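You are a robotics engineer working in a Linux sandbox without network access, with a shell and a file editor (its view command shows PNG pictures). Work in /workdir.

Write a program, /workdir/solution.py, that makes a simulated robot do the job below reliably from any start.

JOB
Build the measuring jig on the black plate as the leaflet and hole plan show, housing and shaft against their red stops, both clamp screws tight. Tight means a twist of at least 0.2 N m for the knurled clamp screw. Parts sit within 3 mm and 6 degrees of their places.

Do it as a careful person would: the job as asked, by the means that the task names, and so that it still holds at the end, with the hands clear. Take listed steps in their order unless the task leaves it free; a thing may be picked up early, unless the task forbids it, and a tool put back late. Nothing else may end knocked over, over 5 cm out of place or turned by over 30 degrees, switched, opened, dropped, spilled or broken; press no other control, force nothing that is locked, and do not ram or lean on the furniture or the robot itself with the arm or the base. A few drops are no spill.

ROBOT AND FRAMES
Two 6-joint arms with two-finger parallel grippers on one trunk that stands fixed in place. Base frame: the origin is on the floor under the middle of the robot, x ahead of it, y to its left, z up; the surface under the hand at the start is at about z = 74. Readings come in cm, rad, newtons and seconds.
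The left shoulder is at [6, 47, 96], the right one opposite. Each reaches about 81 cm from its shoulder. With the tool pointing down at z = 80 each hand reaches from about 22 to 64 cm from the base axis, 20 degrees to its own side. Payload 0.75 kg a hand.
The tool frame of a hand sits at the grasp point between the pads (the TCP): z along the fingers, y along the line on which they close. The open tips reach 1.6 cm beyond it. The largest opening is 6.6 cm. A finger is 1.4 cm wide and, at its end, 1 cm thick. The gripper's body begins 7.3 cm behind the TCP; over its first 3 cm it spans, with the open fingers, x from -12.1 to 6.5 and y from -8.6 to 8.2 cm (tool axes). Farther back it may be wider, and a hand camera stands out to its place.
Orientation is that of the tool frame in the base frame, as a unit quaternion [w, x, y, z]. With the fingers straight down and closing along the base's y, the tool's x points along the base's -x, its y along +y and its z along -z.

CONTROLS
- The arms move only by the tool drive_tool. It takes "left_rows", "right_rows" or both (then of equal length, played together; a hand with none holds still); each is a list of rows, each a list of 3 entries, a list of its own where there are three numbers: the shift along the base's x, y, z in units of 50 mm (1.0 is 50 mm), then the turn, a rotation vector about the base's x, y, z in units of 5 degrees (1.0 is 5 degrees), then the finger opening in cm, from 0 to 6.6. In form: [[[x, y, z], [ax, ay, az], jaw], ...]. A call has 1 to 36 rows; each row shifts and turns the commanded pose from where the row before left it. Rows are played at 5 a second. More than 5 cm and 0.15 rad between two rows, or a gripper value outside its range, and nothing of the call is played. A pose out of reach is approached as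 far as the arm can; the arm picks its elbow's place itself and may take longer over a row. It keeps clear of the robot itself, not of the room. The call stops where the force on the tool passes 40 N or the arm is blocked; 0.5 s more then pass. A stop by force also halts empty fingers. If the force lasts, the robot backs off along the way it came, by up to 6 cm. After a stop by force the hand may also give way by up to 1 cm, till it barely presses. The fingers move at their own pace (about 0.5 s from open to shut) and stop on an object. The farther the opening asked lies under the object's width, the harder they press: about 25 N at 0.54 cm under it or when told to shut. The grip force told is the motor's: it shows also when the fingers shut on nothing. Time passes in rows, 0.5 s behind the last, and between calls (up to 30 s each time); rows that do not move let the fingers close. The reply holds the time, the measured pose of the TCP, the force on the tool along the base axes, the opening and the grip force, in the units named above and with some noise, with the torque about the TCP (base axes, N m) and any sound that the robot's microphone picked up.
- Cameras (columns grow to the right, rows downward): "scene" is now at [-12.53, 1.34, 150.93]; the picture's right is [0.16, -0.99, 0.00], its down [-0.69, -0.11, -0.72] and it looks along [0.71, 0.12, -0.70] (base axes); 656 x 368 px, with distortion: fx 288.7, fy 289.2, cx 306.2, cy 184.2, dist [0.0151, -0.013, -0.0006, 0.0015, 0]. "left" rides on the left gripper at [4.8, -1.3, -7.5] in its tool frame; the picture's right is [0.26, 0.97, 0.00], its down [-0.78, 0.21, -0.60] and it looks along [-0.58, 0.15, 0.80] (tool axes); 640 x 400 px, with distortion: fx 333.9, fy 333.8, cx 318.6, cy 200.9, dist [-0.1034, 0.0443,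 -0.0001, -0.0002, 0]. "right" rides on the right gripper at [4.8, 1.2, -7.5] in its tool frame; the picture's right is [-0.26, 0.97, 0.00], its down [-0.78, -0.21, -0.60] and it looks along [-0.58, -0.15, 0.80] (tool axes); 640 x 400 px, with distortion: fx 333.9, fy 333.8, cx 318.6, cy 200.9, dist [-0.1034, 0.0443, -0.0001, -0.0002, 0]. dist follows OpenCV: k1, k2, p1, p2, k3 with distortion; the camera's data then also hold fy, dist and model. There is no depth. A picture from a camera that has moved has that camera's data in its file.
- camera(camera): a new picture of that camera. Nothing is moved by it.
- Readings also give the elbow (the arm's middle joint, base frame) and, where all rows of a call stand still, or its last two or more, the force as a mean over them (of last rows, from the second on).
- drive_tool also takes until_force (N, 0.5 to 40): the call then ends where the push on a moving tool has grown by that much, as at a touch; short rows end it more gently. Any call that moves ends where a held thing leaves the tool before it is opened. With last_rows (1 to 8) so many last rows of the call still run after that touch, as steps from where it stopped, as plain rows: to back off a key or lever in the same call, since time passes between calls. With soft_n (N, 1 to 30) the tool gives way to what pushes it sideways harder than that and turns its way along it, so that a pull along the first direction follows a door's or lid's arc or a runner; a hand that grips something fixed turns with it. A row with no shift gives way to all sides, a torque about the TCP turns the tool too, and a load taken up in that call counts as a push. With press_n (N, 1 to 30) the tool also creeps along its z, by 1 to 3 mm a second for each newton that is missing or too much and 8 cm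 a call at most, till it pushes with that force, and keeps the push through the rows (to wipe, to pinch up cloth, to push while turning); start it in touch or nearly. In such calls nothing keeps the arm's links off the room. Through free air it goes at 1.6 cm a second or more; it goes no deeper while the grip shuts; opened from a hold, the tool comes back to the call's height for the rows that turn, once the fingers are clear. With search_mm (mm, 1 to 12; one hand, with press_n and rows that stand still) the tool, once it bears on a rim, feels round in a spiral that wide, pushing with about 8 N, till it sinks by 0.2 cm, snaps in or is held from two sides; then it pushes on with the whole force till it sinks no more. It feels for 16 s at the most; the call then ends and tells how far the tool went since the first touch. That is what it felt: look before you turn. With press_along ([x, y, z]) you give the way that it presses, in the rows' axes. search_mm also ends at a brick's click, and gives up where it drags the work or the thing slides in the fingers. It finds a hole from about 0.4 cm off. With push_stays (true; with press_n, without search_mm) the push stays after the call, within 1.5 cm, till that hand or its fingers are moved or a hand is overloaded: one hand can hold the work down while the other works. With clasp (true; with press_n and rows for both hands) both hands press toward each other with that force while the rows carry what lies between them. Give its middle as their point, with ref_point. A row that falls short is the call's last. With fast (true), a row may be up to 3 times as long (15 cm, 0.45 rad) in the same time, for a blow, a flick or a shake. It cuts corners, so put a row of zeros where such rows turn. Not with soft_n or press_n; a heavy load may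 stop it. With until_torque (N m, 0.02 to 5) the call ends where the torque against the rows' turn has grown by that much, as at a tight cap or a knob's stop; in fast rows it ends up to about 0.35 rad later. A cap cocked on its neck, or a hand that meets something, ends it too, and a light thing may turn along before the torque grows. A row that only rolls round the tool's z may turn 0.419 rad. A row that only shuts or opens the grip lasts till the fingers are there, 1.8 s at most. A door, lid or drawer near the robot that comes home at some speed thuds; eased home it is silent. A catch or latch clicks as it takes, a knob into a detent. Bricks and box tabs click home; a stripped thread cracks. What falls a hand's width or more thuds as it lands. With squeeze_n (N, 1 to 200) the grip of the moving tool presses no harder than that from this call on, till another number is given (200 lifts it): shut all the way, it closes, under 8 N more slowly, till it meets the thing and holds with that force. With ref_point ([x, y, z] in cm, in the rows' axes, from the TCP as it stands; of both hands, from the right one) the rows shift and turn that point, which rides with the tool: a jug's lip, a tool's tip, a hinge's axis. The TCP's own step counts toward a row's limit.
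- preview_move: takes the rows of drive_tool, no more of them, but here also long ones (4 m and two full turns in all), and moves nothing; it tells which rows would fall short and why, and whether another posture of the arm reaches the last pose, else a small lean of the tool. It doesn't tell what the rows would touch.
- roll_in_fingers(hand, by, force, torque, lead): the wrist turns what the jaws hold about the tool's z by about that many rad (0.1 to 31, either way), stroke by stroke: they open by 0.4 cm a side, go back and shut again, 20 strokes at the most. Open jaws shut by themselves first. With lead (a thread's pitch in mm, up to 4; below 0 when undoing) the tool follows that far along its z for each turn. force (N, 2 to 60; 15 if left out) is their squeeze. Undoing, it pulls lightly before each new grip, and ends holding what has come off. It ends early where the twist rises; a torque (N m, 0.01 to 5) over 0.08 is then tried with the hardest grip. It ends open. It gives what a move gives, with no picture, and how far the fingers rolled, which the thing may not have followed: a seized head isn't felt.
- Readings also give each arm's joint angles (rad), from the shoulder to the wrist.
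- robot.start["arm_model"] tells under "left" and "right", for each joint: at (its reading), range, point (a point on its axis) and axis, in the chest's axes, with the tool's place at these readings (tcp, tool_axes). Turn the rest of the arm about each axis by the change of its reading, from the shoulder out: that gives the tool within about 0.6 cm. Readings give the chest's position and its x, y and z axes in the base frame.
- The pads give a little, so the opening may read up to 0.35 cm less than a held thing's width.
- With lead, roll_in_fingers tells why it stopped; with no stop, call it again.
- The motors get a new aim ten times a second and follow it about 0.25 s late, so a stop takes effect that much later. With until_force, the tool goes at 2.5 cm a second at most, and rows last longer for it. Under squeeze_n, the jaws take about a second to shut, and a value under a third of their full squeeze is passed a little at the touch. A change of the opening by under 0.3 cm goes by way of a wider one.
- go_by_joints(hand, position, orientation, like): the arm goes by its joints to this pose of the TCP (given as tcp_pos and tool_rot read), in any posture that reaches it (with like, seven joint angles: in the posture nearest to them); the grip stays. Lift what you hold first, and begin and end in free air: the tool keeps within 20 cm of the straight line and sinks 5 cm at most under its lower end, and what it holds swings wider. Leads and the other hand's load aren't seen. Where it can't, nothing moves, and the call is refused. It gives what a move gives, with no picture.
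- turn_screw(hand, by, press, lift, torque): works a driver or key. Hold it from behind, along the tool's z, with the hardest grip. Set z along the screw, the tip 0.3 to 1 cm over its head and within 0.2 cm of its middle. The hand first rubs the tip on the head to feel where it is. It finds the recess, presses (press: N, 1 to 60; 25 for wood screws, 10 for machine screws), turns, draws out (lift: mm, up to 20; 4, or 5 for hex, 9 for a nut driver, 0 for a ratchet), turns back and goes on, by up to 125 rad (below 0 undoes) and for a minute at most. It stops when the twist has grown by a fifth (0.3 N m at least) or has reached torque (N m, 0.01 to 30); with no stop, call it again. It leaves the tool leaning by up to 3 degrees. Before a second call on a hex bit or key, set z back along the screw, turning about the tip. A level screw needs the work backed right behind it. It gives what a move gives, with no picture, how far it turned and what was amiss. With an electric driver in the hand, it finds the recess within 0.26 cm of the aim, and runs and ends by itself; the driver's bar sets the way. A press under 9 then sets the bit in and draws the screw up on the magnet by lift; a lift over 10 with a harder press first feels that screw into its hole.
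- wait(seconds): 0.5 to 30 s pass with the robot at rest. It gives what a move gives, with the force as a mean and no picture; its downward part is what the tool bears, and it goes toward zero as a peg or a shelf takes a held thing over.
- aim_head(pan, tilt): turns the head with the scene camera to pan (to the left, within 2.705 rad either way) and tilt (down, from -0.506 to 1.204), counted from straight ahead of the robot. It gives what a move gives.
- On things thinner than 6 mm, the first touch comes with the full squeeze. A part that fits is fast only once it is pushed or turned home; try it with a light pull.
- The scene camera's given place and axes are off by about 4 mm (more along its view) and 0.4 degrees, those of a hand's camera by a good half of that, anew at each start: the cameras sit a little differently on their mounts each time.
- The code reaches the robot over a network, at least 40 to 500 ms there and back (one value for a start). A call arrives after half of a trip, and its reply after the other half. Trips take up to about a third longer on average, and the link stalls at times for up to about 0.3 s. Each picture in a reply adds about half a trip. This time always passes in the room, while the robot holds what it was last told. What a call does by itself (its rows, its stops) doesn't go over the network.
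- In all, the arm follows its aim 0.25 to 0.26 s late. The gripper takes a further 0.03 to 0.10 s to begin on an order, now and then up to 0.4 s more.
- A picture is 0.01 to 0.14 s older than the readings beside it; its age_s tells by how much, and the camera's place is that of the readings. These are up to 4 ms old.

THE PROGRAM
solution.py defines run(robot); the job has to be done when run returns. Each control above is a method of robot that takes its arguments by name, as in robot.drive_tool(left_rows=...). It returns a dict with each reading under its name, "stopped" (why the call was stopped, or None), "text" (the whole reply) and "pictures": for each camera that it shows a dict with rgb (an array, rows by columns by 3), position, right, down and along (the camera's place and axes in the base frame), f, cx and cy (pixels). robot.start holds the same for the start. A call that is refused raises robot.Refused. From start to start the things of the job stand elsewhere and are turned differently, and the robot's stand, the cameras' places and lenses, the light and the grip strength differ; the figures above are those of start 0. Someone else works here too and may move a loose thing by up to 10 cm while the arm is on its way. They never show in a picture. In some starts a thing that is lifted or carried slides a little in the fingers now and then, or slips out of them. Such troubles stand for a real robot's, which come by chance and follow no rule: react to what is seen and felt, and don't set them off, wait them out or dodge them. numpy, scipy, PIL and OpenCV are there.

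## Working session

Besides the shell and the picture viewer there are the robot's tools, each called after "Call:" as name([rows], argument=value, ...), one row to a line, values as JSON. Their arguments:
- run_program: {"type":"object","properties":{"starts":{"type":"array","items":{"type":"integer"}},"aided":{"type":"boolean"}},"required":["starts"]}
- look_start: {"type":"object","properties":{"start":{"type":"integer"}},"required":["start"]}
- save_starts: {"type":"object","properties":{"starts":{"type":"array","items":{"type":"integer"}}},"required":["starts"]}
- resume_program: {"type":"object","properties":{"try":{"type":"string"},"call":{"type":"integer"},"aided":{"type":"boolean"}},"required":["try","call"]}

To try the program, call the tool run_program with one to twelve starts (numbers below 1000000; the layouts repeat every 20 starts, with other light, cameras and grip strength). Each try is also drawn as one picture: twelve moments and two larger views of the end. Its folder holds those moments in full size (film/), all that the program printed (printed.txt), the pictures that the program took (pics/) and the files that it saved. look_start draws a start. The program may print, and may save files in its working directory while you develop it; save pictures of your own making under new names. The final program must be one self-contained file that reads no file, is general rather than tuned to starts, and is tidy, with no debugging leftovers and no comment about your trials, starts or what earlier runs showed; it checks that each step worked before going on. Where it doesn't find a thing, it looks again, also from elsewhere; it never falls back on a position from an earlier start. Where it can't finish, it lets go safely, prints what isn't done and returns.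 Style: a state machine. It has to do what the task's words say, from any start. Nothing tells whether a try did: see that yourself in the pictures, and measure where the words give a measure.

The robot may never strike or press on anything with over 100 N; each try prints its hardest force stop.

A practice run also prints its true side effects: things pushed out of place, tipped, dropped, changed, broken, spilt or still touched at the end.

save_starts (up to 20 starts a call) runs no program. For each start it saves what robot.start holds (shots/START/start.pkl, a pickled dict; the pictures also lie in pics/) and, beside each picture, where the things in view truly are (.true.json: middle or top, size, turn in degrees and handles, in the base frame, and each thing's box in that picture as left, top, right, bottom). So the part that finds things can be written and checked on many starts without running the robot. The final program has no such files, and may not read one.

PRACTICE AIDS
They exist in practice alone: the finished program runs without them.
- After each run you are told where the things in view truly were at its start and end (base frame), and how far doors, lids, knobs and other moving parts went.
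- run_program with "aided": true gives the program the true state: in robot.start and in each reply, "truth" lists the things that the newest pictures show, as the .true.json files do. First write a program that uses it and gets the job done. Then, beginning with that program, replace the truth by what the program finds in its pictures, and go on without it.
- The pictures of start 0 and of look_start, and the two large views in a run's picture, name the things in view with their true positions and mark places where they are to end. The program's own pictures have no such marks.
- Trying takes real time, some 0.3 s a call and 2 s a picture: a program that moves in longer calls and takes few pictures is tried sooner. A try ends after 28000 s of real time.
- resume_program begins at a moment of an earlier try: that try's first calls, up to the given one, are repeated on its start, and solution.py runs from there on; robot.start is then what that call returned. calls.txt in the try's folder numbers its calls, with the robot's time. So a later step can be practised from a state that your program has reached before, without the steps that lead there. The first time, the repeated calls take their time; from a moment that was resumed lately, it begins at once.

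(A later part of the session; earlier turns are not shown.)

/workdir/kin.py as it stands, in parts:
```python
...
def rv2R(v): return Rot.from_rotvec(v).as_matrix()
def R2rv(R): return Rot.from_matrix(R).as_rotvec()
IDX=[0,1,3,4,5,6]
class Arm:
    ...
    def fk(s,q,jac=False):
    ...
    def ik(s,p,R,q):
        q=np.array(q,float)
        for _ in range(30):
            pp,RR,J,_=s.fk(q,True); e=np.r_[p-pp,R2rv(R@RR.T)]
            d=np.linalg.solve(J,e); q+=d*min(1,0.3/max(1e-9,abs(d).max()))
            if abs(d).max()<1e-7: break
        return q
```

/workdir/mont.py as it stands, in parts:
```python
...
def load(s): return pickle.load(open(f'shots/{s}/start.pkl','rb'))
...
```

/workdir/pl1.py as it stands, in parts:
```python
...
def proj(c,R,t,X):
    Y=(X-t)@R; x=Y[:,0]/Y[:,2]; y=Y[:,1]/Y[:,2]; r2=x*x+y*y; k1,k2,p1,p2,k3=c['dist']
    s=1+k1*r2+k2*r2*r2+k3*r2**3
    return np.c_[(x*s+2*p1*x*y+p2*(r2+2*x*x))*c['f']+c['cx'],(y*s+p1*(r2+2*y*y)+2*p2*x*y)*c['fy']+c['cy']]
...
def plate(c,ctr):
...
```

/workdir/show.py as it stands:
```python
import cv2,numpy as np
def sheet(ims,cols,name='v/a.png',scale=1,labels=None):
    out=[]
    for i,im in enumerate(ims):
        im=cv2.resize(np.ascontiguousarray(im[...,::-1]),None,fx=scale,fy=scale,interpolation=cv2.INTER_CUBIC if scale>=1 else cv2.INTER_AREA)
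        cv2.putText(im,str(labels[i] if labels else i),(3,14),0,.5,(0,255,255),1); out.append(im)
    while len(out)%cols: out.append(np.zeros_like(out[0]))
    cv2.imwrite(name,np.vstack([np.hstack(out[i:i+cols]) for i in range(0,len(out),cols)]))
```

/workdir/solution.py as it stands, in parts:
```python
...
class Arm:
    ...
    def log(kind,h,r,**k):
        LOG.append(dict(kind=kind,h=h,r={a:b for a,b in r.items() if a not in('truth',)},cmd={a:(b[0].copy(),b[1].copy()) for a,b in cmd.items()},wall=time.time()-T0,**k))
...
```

View /workdir/v/a.png

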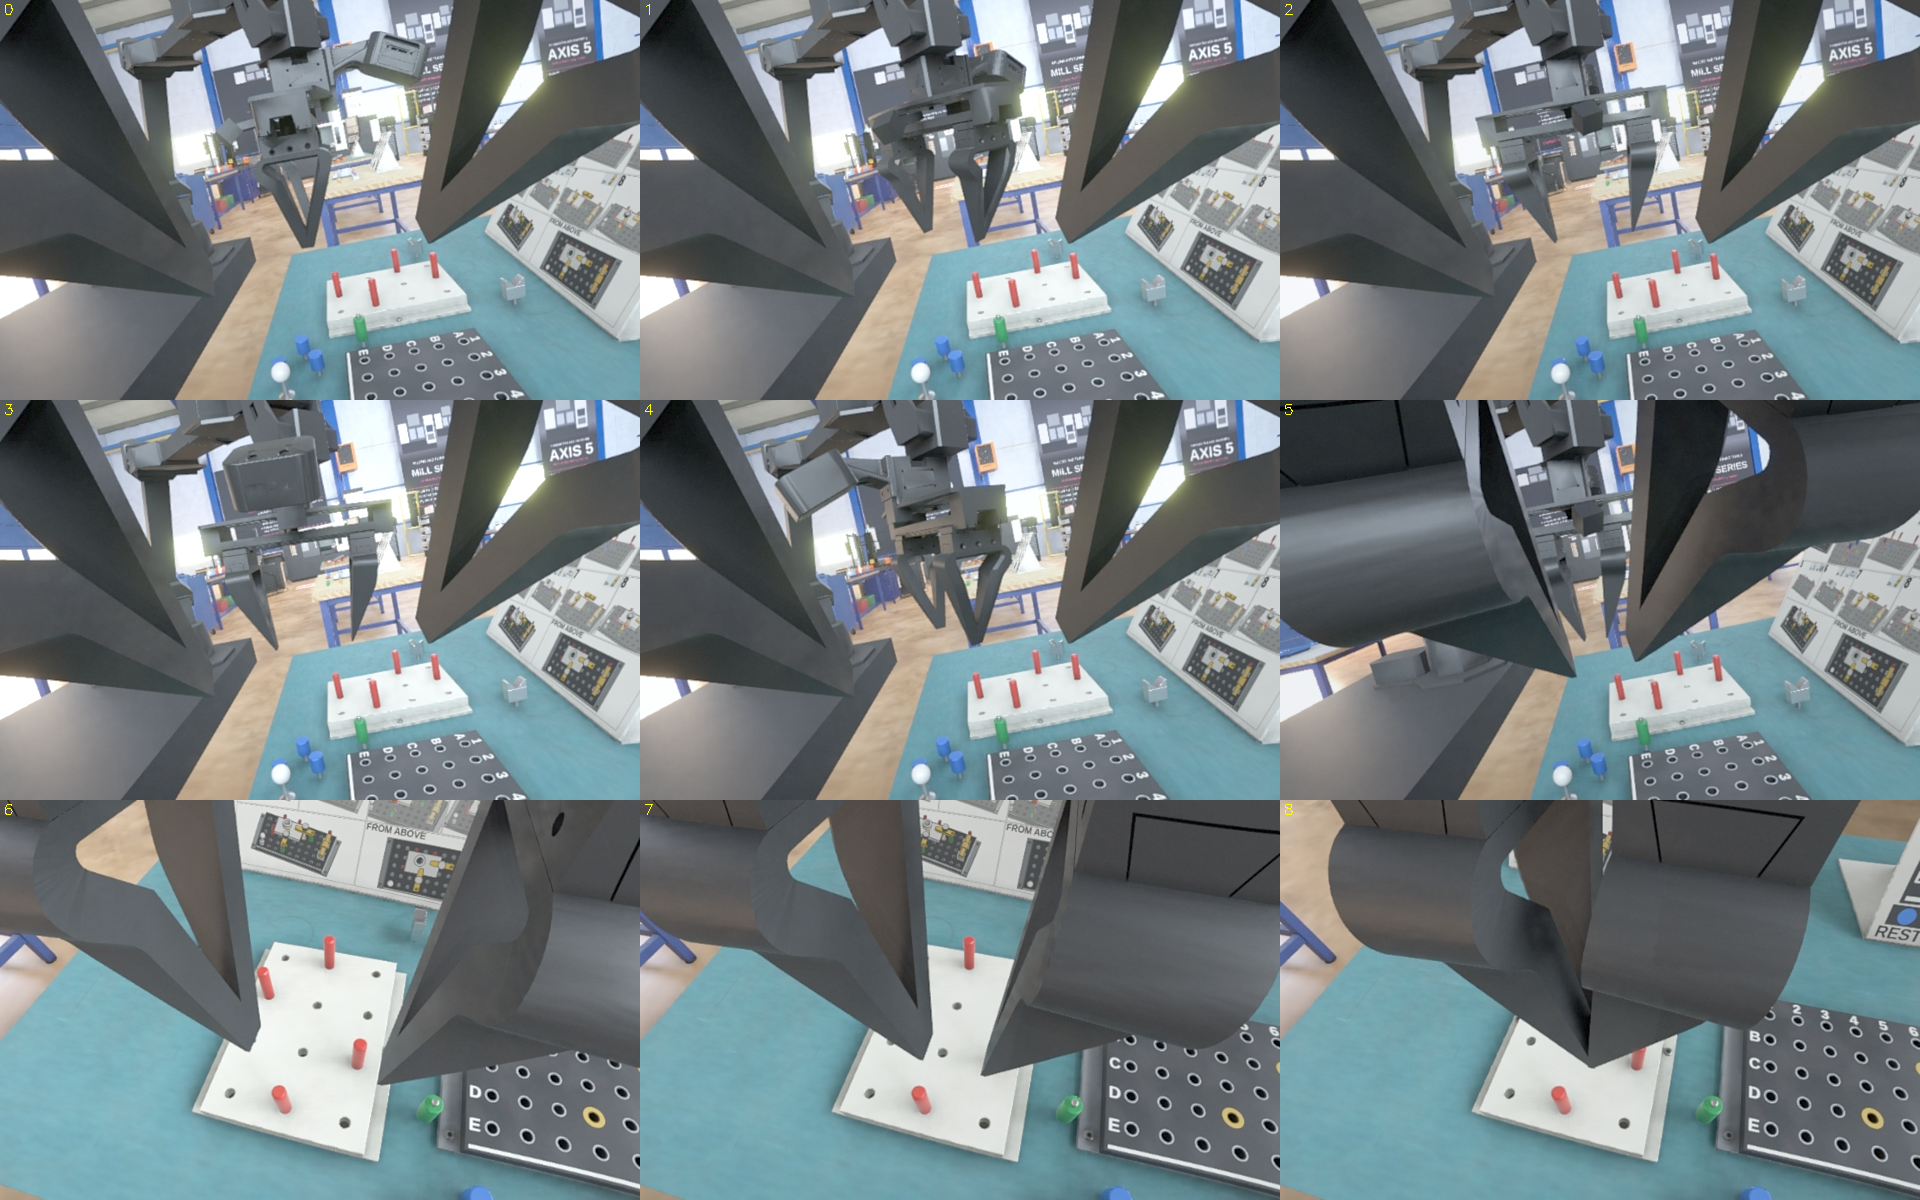

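```bash
cd /workdir; cat > calib.py <<'E'
from pl1 import *
def grav(P,J,p):
    A=J[3:].T; pts=[((P[1]+P[2])/2,.8,1),((P[2]+P[4])/2,.75,2),((P[4]+p)/2,.8,5)]
    tau=np.zeros(6)
    for x,m,last in pts:
        for j in range(last+1): tau[j]+=A[j]@np.cross((x-P[j])/100,[0,0,-9.81*m])
    return tau
def mount(h):
    s=1 if h=='right' else -1
    C=np.array([[-s*0.2557,-0.776,-0.5767],[0.9667,-s*0.2054,-s*0.1524],[0,-0.5964,0.8027]])
    return Rot.from_matrix(C).as_matrix(),np.array([4.8,s*1.28,-7.5])
class Cal:
    def __init__(s,path):
        s.L=L=pickle.load(open(path,'rb')); st=L[0]['r']; s.A={h:Arm(st,h) for h in('left','right')}
        s.truth=L[0]['truth']; pin=[t for t in s.truth if 'stop' in t['name']][0]['centre']; s.ctr=ctr=np.array([pin[0]+8.4,pin[1]-30,75.9])
        obs=[]
        for e in L:
            if e['kind']=='pic' and (e['tag']=='plate' or isinstance(e['tag'],dict)):
                o=plate(e['r']['pictures'][e['h']],ctr)
                if o and len(o[2])>11 and np.abs(o[4]).max()<.4 and np.linalg.norm(o[1]+ctr-e['r']['pictures'][e['h']]['position'])<2.2: obs.append((e['h'],s.qof(e),o[0],o[1]))
        def f(x):
            s.x=x; e=[]
            for h,q,R,t in obs:
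                Rc,tc=s.cam(h,q); e+=list(tc-ctr-[0,0,x[-1]]-t)+list(20*R2rv(Rc@R.T))
            return np.r_[e,x[:-1]/np.tile(np.r_[[.04]*6,[.15]*3,[.004]*3,[.007]*6],2)*.04,x[-1]/.2*.04]
        r=least_squares(f,np.zeros(37)); f(r.x); e=r.fun[:-37].reshape(-1,6)
        print(path,len(obs),e.std(0),'platez',75.9+r.x[-1]); s.ctr[2]+=r.x[-1]
    def qof(s,e):
        h=e['h']; c=e['r']['pictures'][h]; Cm,tm=mount(h); R=Rot.from_matrix(np.array([c['right'],c['down'],c['along']]).T@Cm.T).as_matrix()
        return s.A[h].ik(c['position']-R@tm,R,np.array(e['state'][h+'_joint angles'])[IDX])
    def tool(s,h,q):
        y=s.x[18*(h=='right'):][:18]; p,R,J,P=s.A[h].fk(q,True)
        p,R=s.A[h].fk(q+y[:6]+y[12:]*grav(P,J,p)); return R,p
    def cam(s,h,q):
        y=s.x[18*(h=='right'):][:18]; R,p=s.tool(h,q); Cm,tm=mount(h)
        return R@rv2R(y[9:12])@Cm,p+R@(tm+y[6:9])
def rect(c,Rc,tc,o,u,v,ur,vr,ppc=40,gamma=1,grid=True,step=1):
    U,V=np.meshgrid(np.arange(ur[0]*ppc,ur[1]*ppc)/ppc,np.arange(vr[0]*ppc,vr[1]*ppc)/ppc)
    m=proj(c,Rc,tc,o+U.reshape(-1,1)*u+V.reshape(-1,1)*v).astype(np.float32).reshape(*U.shape,2)
    im=cv2.remap(c['rgb'],m[...,0],m[...,1],cv2.INTER_CUBIC); im=(255*(im/255.)**gamma).astype(np.uint8)
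    if grid:
        for a in np.arange(np.ceil(ur[0]),ur[1],step):
            for b in np.arange(np.ceil(vr[0]),vr[1],step):
                cv2.drawMarker(im,(int((a-ur[0])*ppc),int((b-vr[0])*ppc)),(255,0,0) if a==0 or b==0 else (255,255,0) if a%5==0 or b%5==0 else (0,255,0),cv2.MARKER_CROSS,5)
    return im
E
python3 - <<'E'
from calib import *; from show import *
C=Cal('runs/005_start0/log.pkl')
P=[e for e in C.L if e['kind']=='pic' and e['tag']=='grip']; ims=[]
for i,pl in ((0,'y-3.3'),(0,'y0'),(2,'x0'),(3,'x0')):
    e=P[i]; Rc,tc=C.cam('right',C.qof(e)); R,p=C.tool('left',np.array(e['state']['left_joint angles'])[IDX]); print(R.T@(tc-p))
    o=p+R[:,1]*(-3.3 if pl=='y-3.3' else 0)
    ims.append(rect(e['r']['pictures']['right'],Rc,tc,o,R[:,0 if pl[0]=='y' else 1],R[:,2],(-13,10),(-17,3),gamma=.6))
sheet(ims,2)
E
```

```text
runs/005_start0/log.pkl 8 [0.024 0.011 0.011 0.026 0.019 0.01 ] platez 75.79599377322374
[ -2.606 -28.278  -7.073]
[ -2.606 -28.278  -7.073]
[27.866 -2.497 -7.937]
[-21.376 -18.047  -8.599]
```

View /workdir/v/a.png

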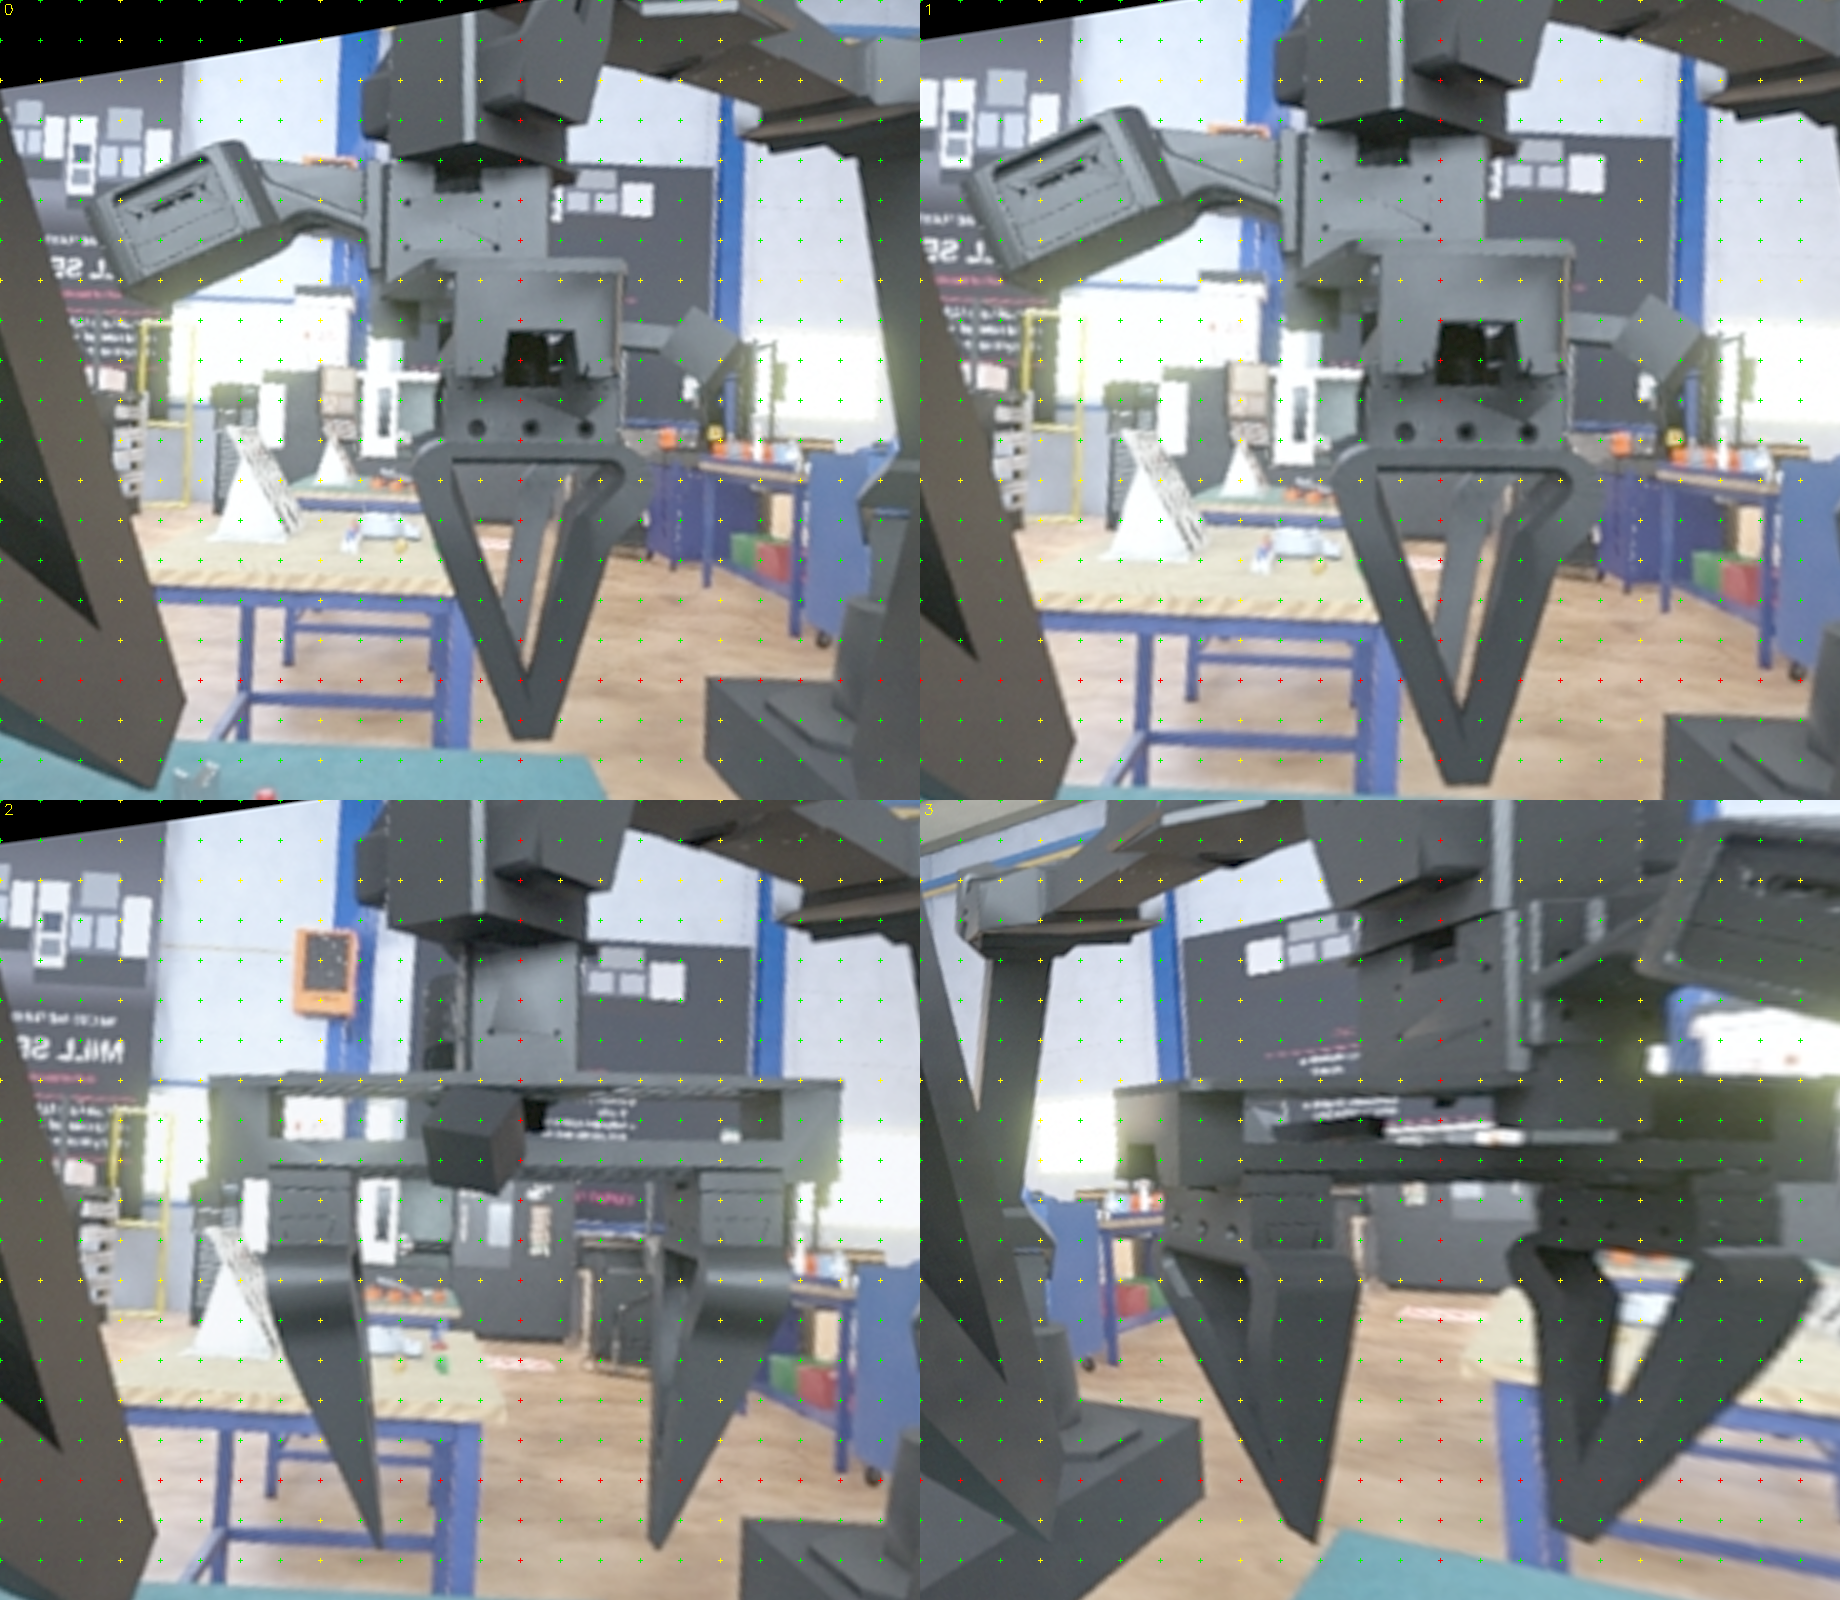

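```bash
cd /workdir
python3 - <<'E'
from calib import *; from show import *
C=Cal('runs/005_start1/log.pkl')
P=[e for e in C.L if e['kind']=='pic' and isinstance(e['tag'],dict)]; ims=[];lab=[]
for i,e in enumerate(P):
    t=e['tag']; print(i,t['name'],t['tilt'],end='; ')
    c=e['r']['pictures'][e['h']]; Rc,tc=C.cam(e['h'],C.qof(e)); x=np.array(t['centre'])
    uv=proj(c,Rc,tc,x[None])[0]; M=np.float32([[-1,0,uv[0]+80],[0,-1,uv[1]+80]])
    if t['name'][:3] in('blu','red','gre','ste','whi'): ims.append(cv2.warpAffine(c['rgb'],M,(160,160))); lab.append(i)
sheet(ims,6,scale=2,labels=lab)
pickle.dump(C,open('C1.pkl','wb'))
E
```

```text
runs/005_start1/log.pkl 15 [0.022 0.018 0.018 0.022 0.018 0.008] platez 75.9652748915362
0 blue rest post 0; 1 blue rest post 0; 2 blue rest post 0; 3 red stop pin 0; 4 red stop pin 0; 5 red stop pin 0; 6 red stop pin 0; 7 green heel post 0; 8 green heel post 0; 9 green heel post 0; 10 green heel post 0; 11 steel vee block 0; 12 steel vee block 0; 13 steel vee block 0; 14 steel vee block 0; 15 steel vee block 90; 16 white reference ball 0; 17 white reference ball 0; 18 white reference ball 0; 19 white reference ball 0; 20 aluminium bearing housing 0; 21 aluminium bearing housing 0; 22 aluminium bearing housing 0; 23 aluminium bearing housing 0; 24 brass shaft 11; 25 brass shaft 11; 26 brass shaft 11; 27 brass shaft 11; 28 yellow clamp strap 0; 29 yellow clamp strap 0; 30 yellow clamp strap 0; 31 yellow clamp strap 0; 32 x rack 0; 33 x rack 0; 34 x rack 0; 35 x cradle 0; 36 x cradle 0; 37 x cradle 0; 38 x cradle 0; 39 x plate 0; 40 x plate 0; 41 x plate 0; 42 x plate 0; 
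```

View /workdir/v/a.png

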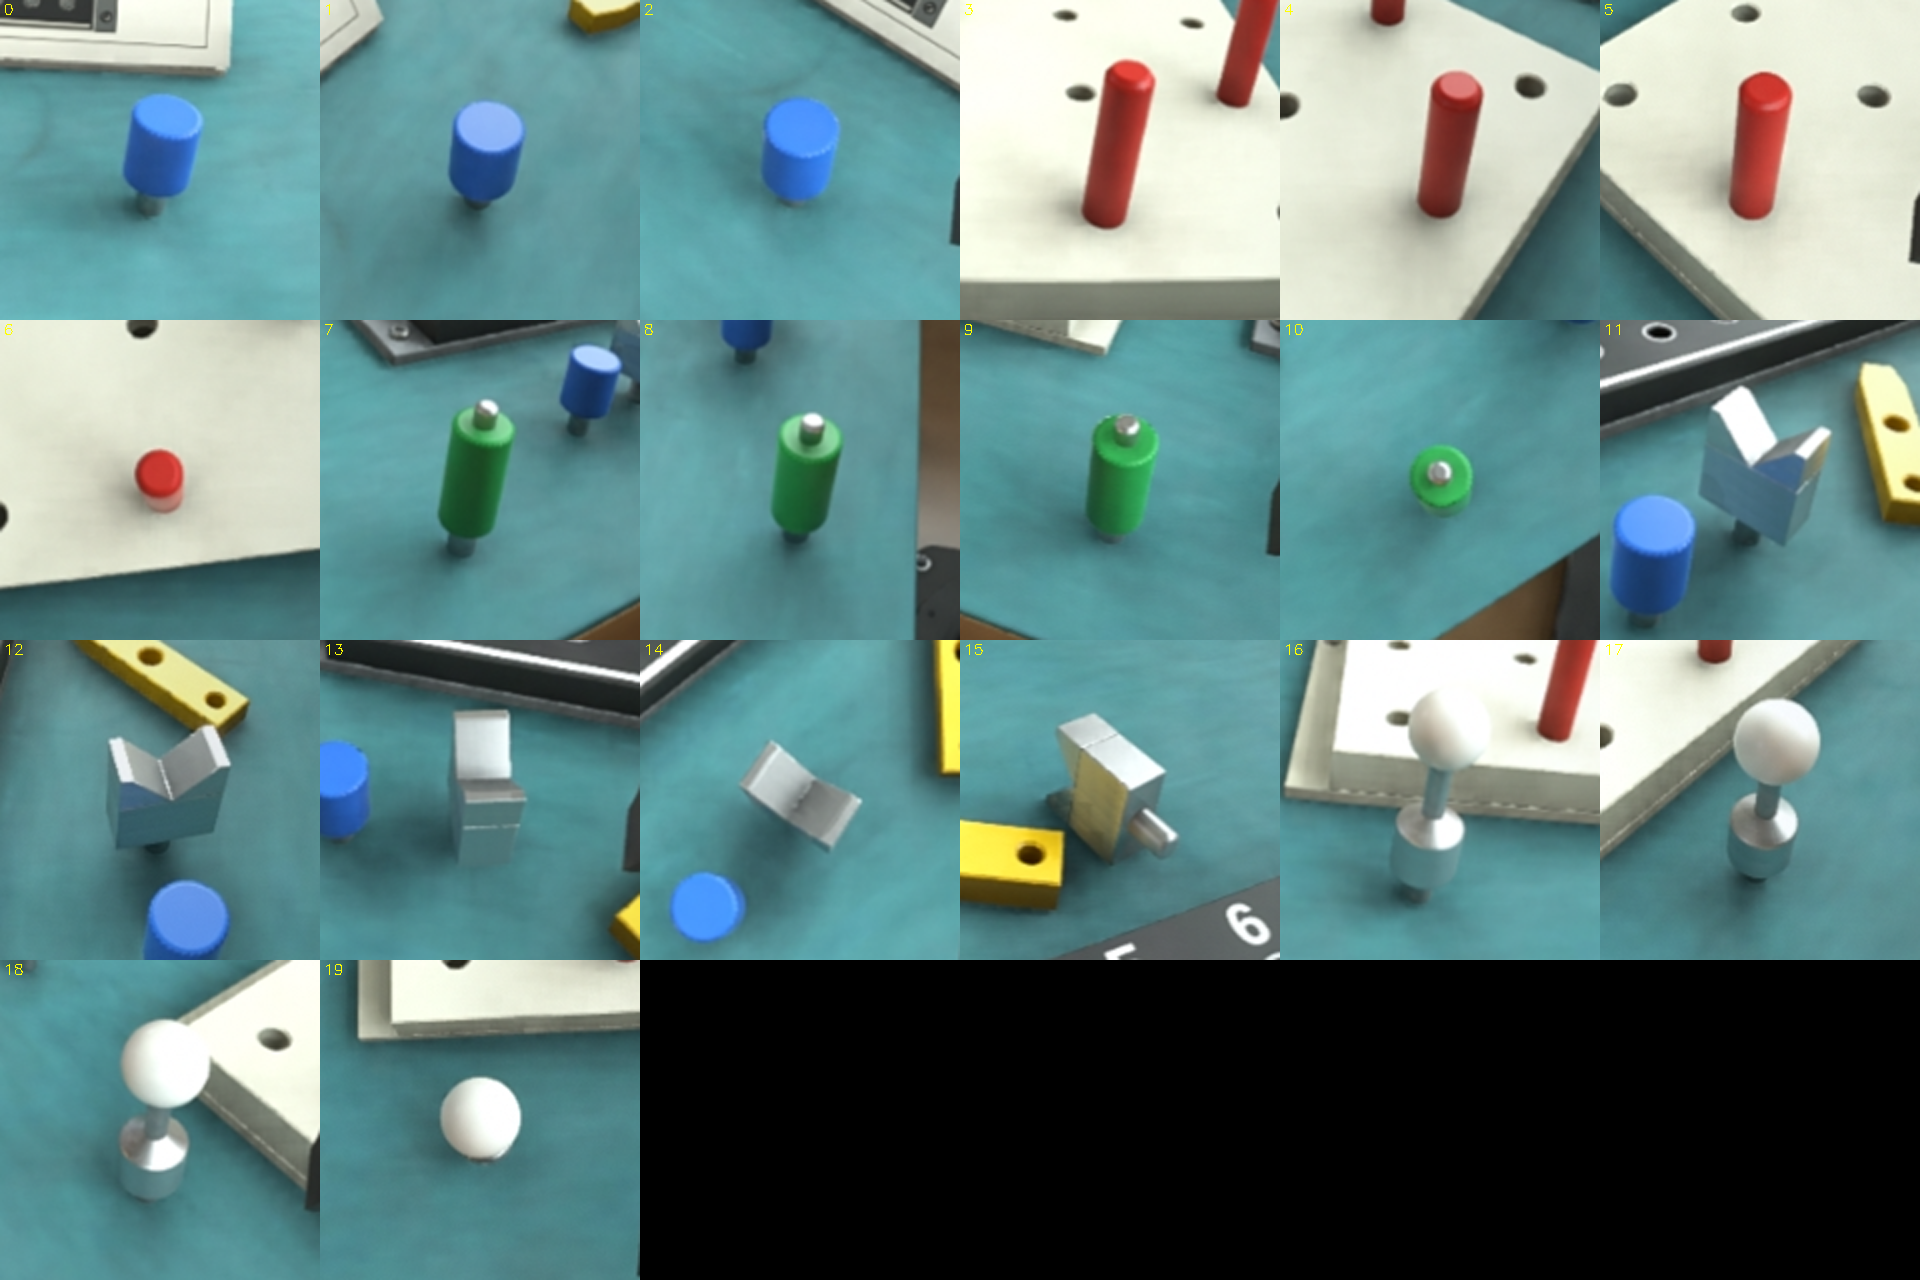

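```bash
cd /workdir; python3 - <<'E'
from calib import *; from show import *
C1=pickle.load(open('C1.pkl','rb')); C5=Cal('runs/005_start5/log.pkl'); C6=Cal('runs/005_start6/log.pkl')
pickle.dump(C5,open('C5.pkl','wb'));pickle.dump(C6,open('C6.pkl','wb'))
def PP(C): return [e for e in C.L if e['kind']=='pic' and isinstance(e['tag'],dict)]
for C in (C5,C6): print([(i,e['tag']['name'].split()[-2],e['tag']['tilt']) for i,e in enumerate(PP(C))])
ims=[]
def top(C,i,z,yaw=None,ctr=None):
    e=PP(C)[i]; t=e['tag']; c=e['r']['pictures'][e['h']]; Rc,tc=C.cam(e['h'],C.qof(e)); x=np.array(t['centre'] if ctr is None else ctr+[0.]); x[2]=z
    a=np.radians(t['yaw'] if yaw is None else yaw); u=np.array([np.cos(a),np.sin(a),0]); v=np.array([u[1],-u[0],0])
    ims.append(rect(c,Rc,tc,x,u,v,(-6,6),(-4,4),ppc=53))
top(C1,23,75.4);top(C1,23,76.8);top(C1,31,75)
P5=PP(C5)
f=lambda C,n,k=-1,ly=False:[i for i,e in enumerate(PP(C)) if n in e['tag']['name'] and (not ly or e['tag']['tilt']>45)][k]
top(C5,f(C5,'rest',ly=1),74.9);top(C5,f(C5,'heel',ly=1),74.8);top(C5,f(C5,'shaft'),75.2,yaw=163+90)
top(C6,f(C6,'ball',ly=1),74.9)
top(C6,f(C6,'rack'),74.9,yaw=112-90,ctr=[53.8,-24.6]);top(C5,f(C5,'rack'),74.9,yaw=147-90,ctr=[60.8,-17.1])
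sheet(ims,3)
E
```

```text
runs/005_start5/log.pkl 9 [0.037 0.032 0.022 0.005 0.014 0.013] platez 76.05490650208144
runs/005_start6/log.pkl 8 [0.022 0.035 0.017 0.04  0.045 0.011] platez 75.9846660941834
[(0, 'rest', 90), (1, 'rest', 90), (2, 'rest', 90), (3, 'rest', 90), (4, 'heel', 90), (5, 'heel', 90), (6, 'heel', 90), (7, 'heel', 90), (8, 'vee', 0), (9, 'vee', 0), (10, 'vee', 0), (11, 'vee', 0), (12, 'brass', 0), (13, 'brass', 0), (14, 'brass', 0), (15, 'brass', 0), (16, 'clamp', 0), (17, 'clamp', 0), (18, 'clamp', 0), (19, 'clamp', 0), (20, 'x', 0), (21, 'x', 0), (22, 'x', 0)]
[(0, 'vee', 0), (1, 'vee', 0), (2, 'vee', 0), (3, 'vee', 0), (4, 'reference', 89), (5, 'reference', 89), (6, 'reference', 89), (7, 'brass', 9), (8, 'brass', 9), (9, 'brass', 9), (10, 'brass', 9), (11, 'clamp', 0), (12, 'clamp', 0), (13, 'clamp', 0), (14, 'x', 0), (15, 'x', 0), (16, 'x', 0)]
```

View /workdir/v/a.png

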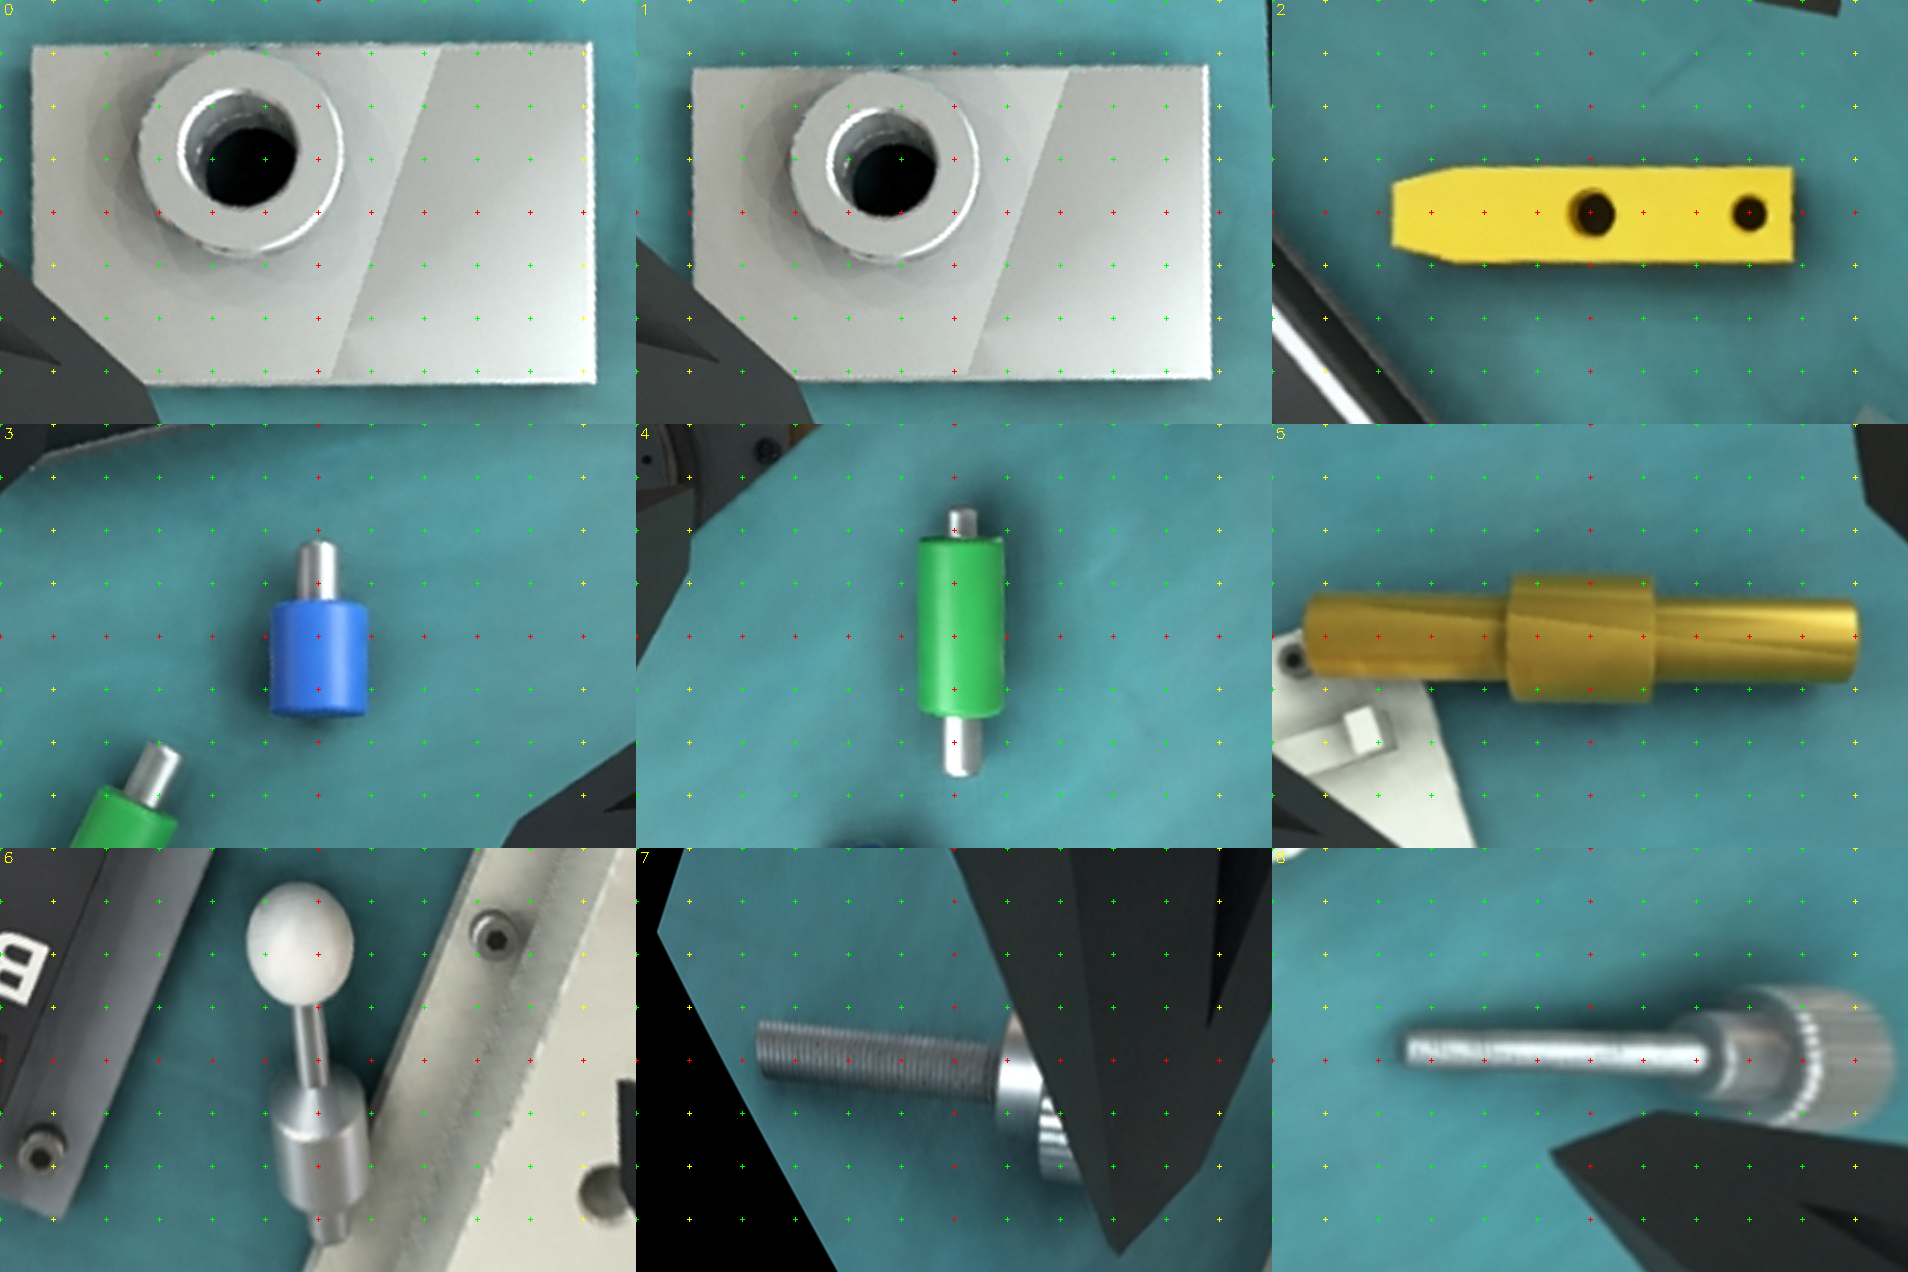

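```bash
cd /workdir; python3 - <<'E'
from calib import *; from show import *
import json
ims=[]
for s in range(20):
    d=pickle.load(open(f'shots/{s}/start.pkl','rb')); c=d['pictures']['scene']
    T=json.load(open(f'shots/{s}/pics/000_scene.true.json'))['things']+json.load(open(f'shots/{s}/pics/000_left.true.json'))['things']
    pin=min([t['centre'] for t in T if 'stop' in t['name']]); ctr=np.array([pin[0]+8.4,pin[1]-30,74.5])
    ims.append(rect(c,np.array([c['right'],c['down'],c['along']]).T,c['position'],ctr,np.array([0,-1.,0]),np.array([-1.,0,0]),(-55,55),(-50,25),ppc=4.4,step=10))
sheet(ims,4)
E
```

```text
(no output)
```

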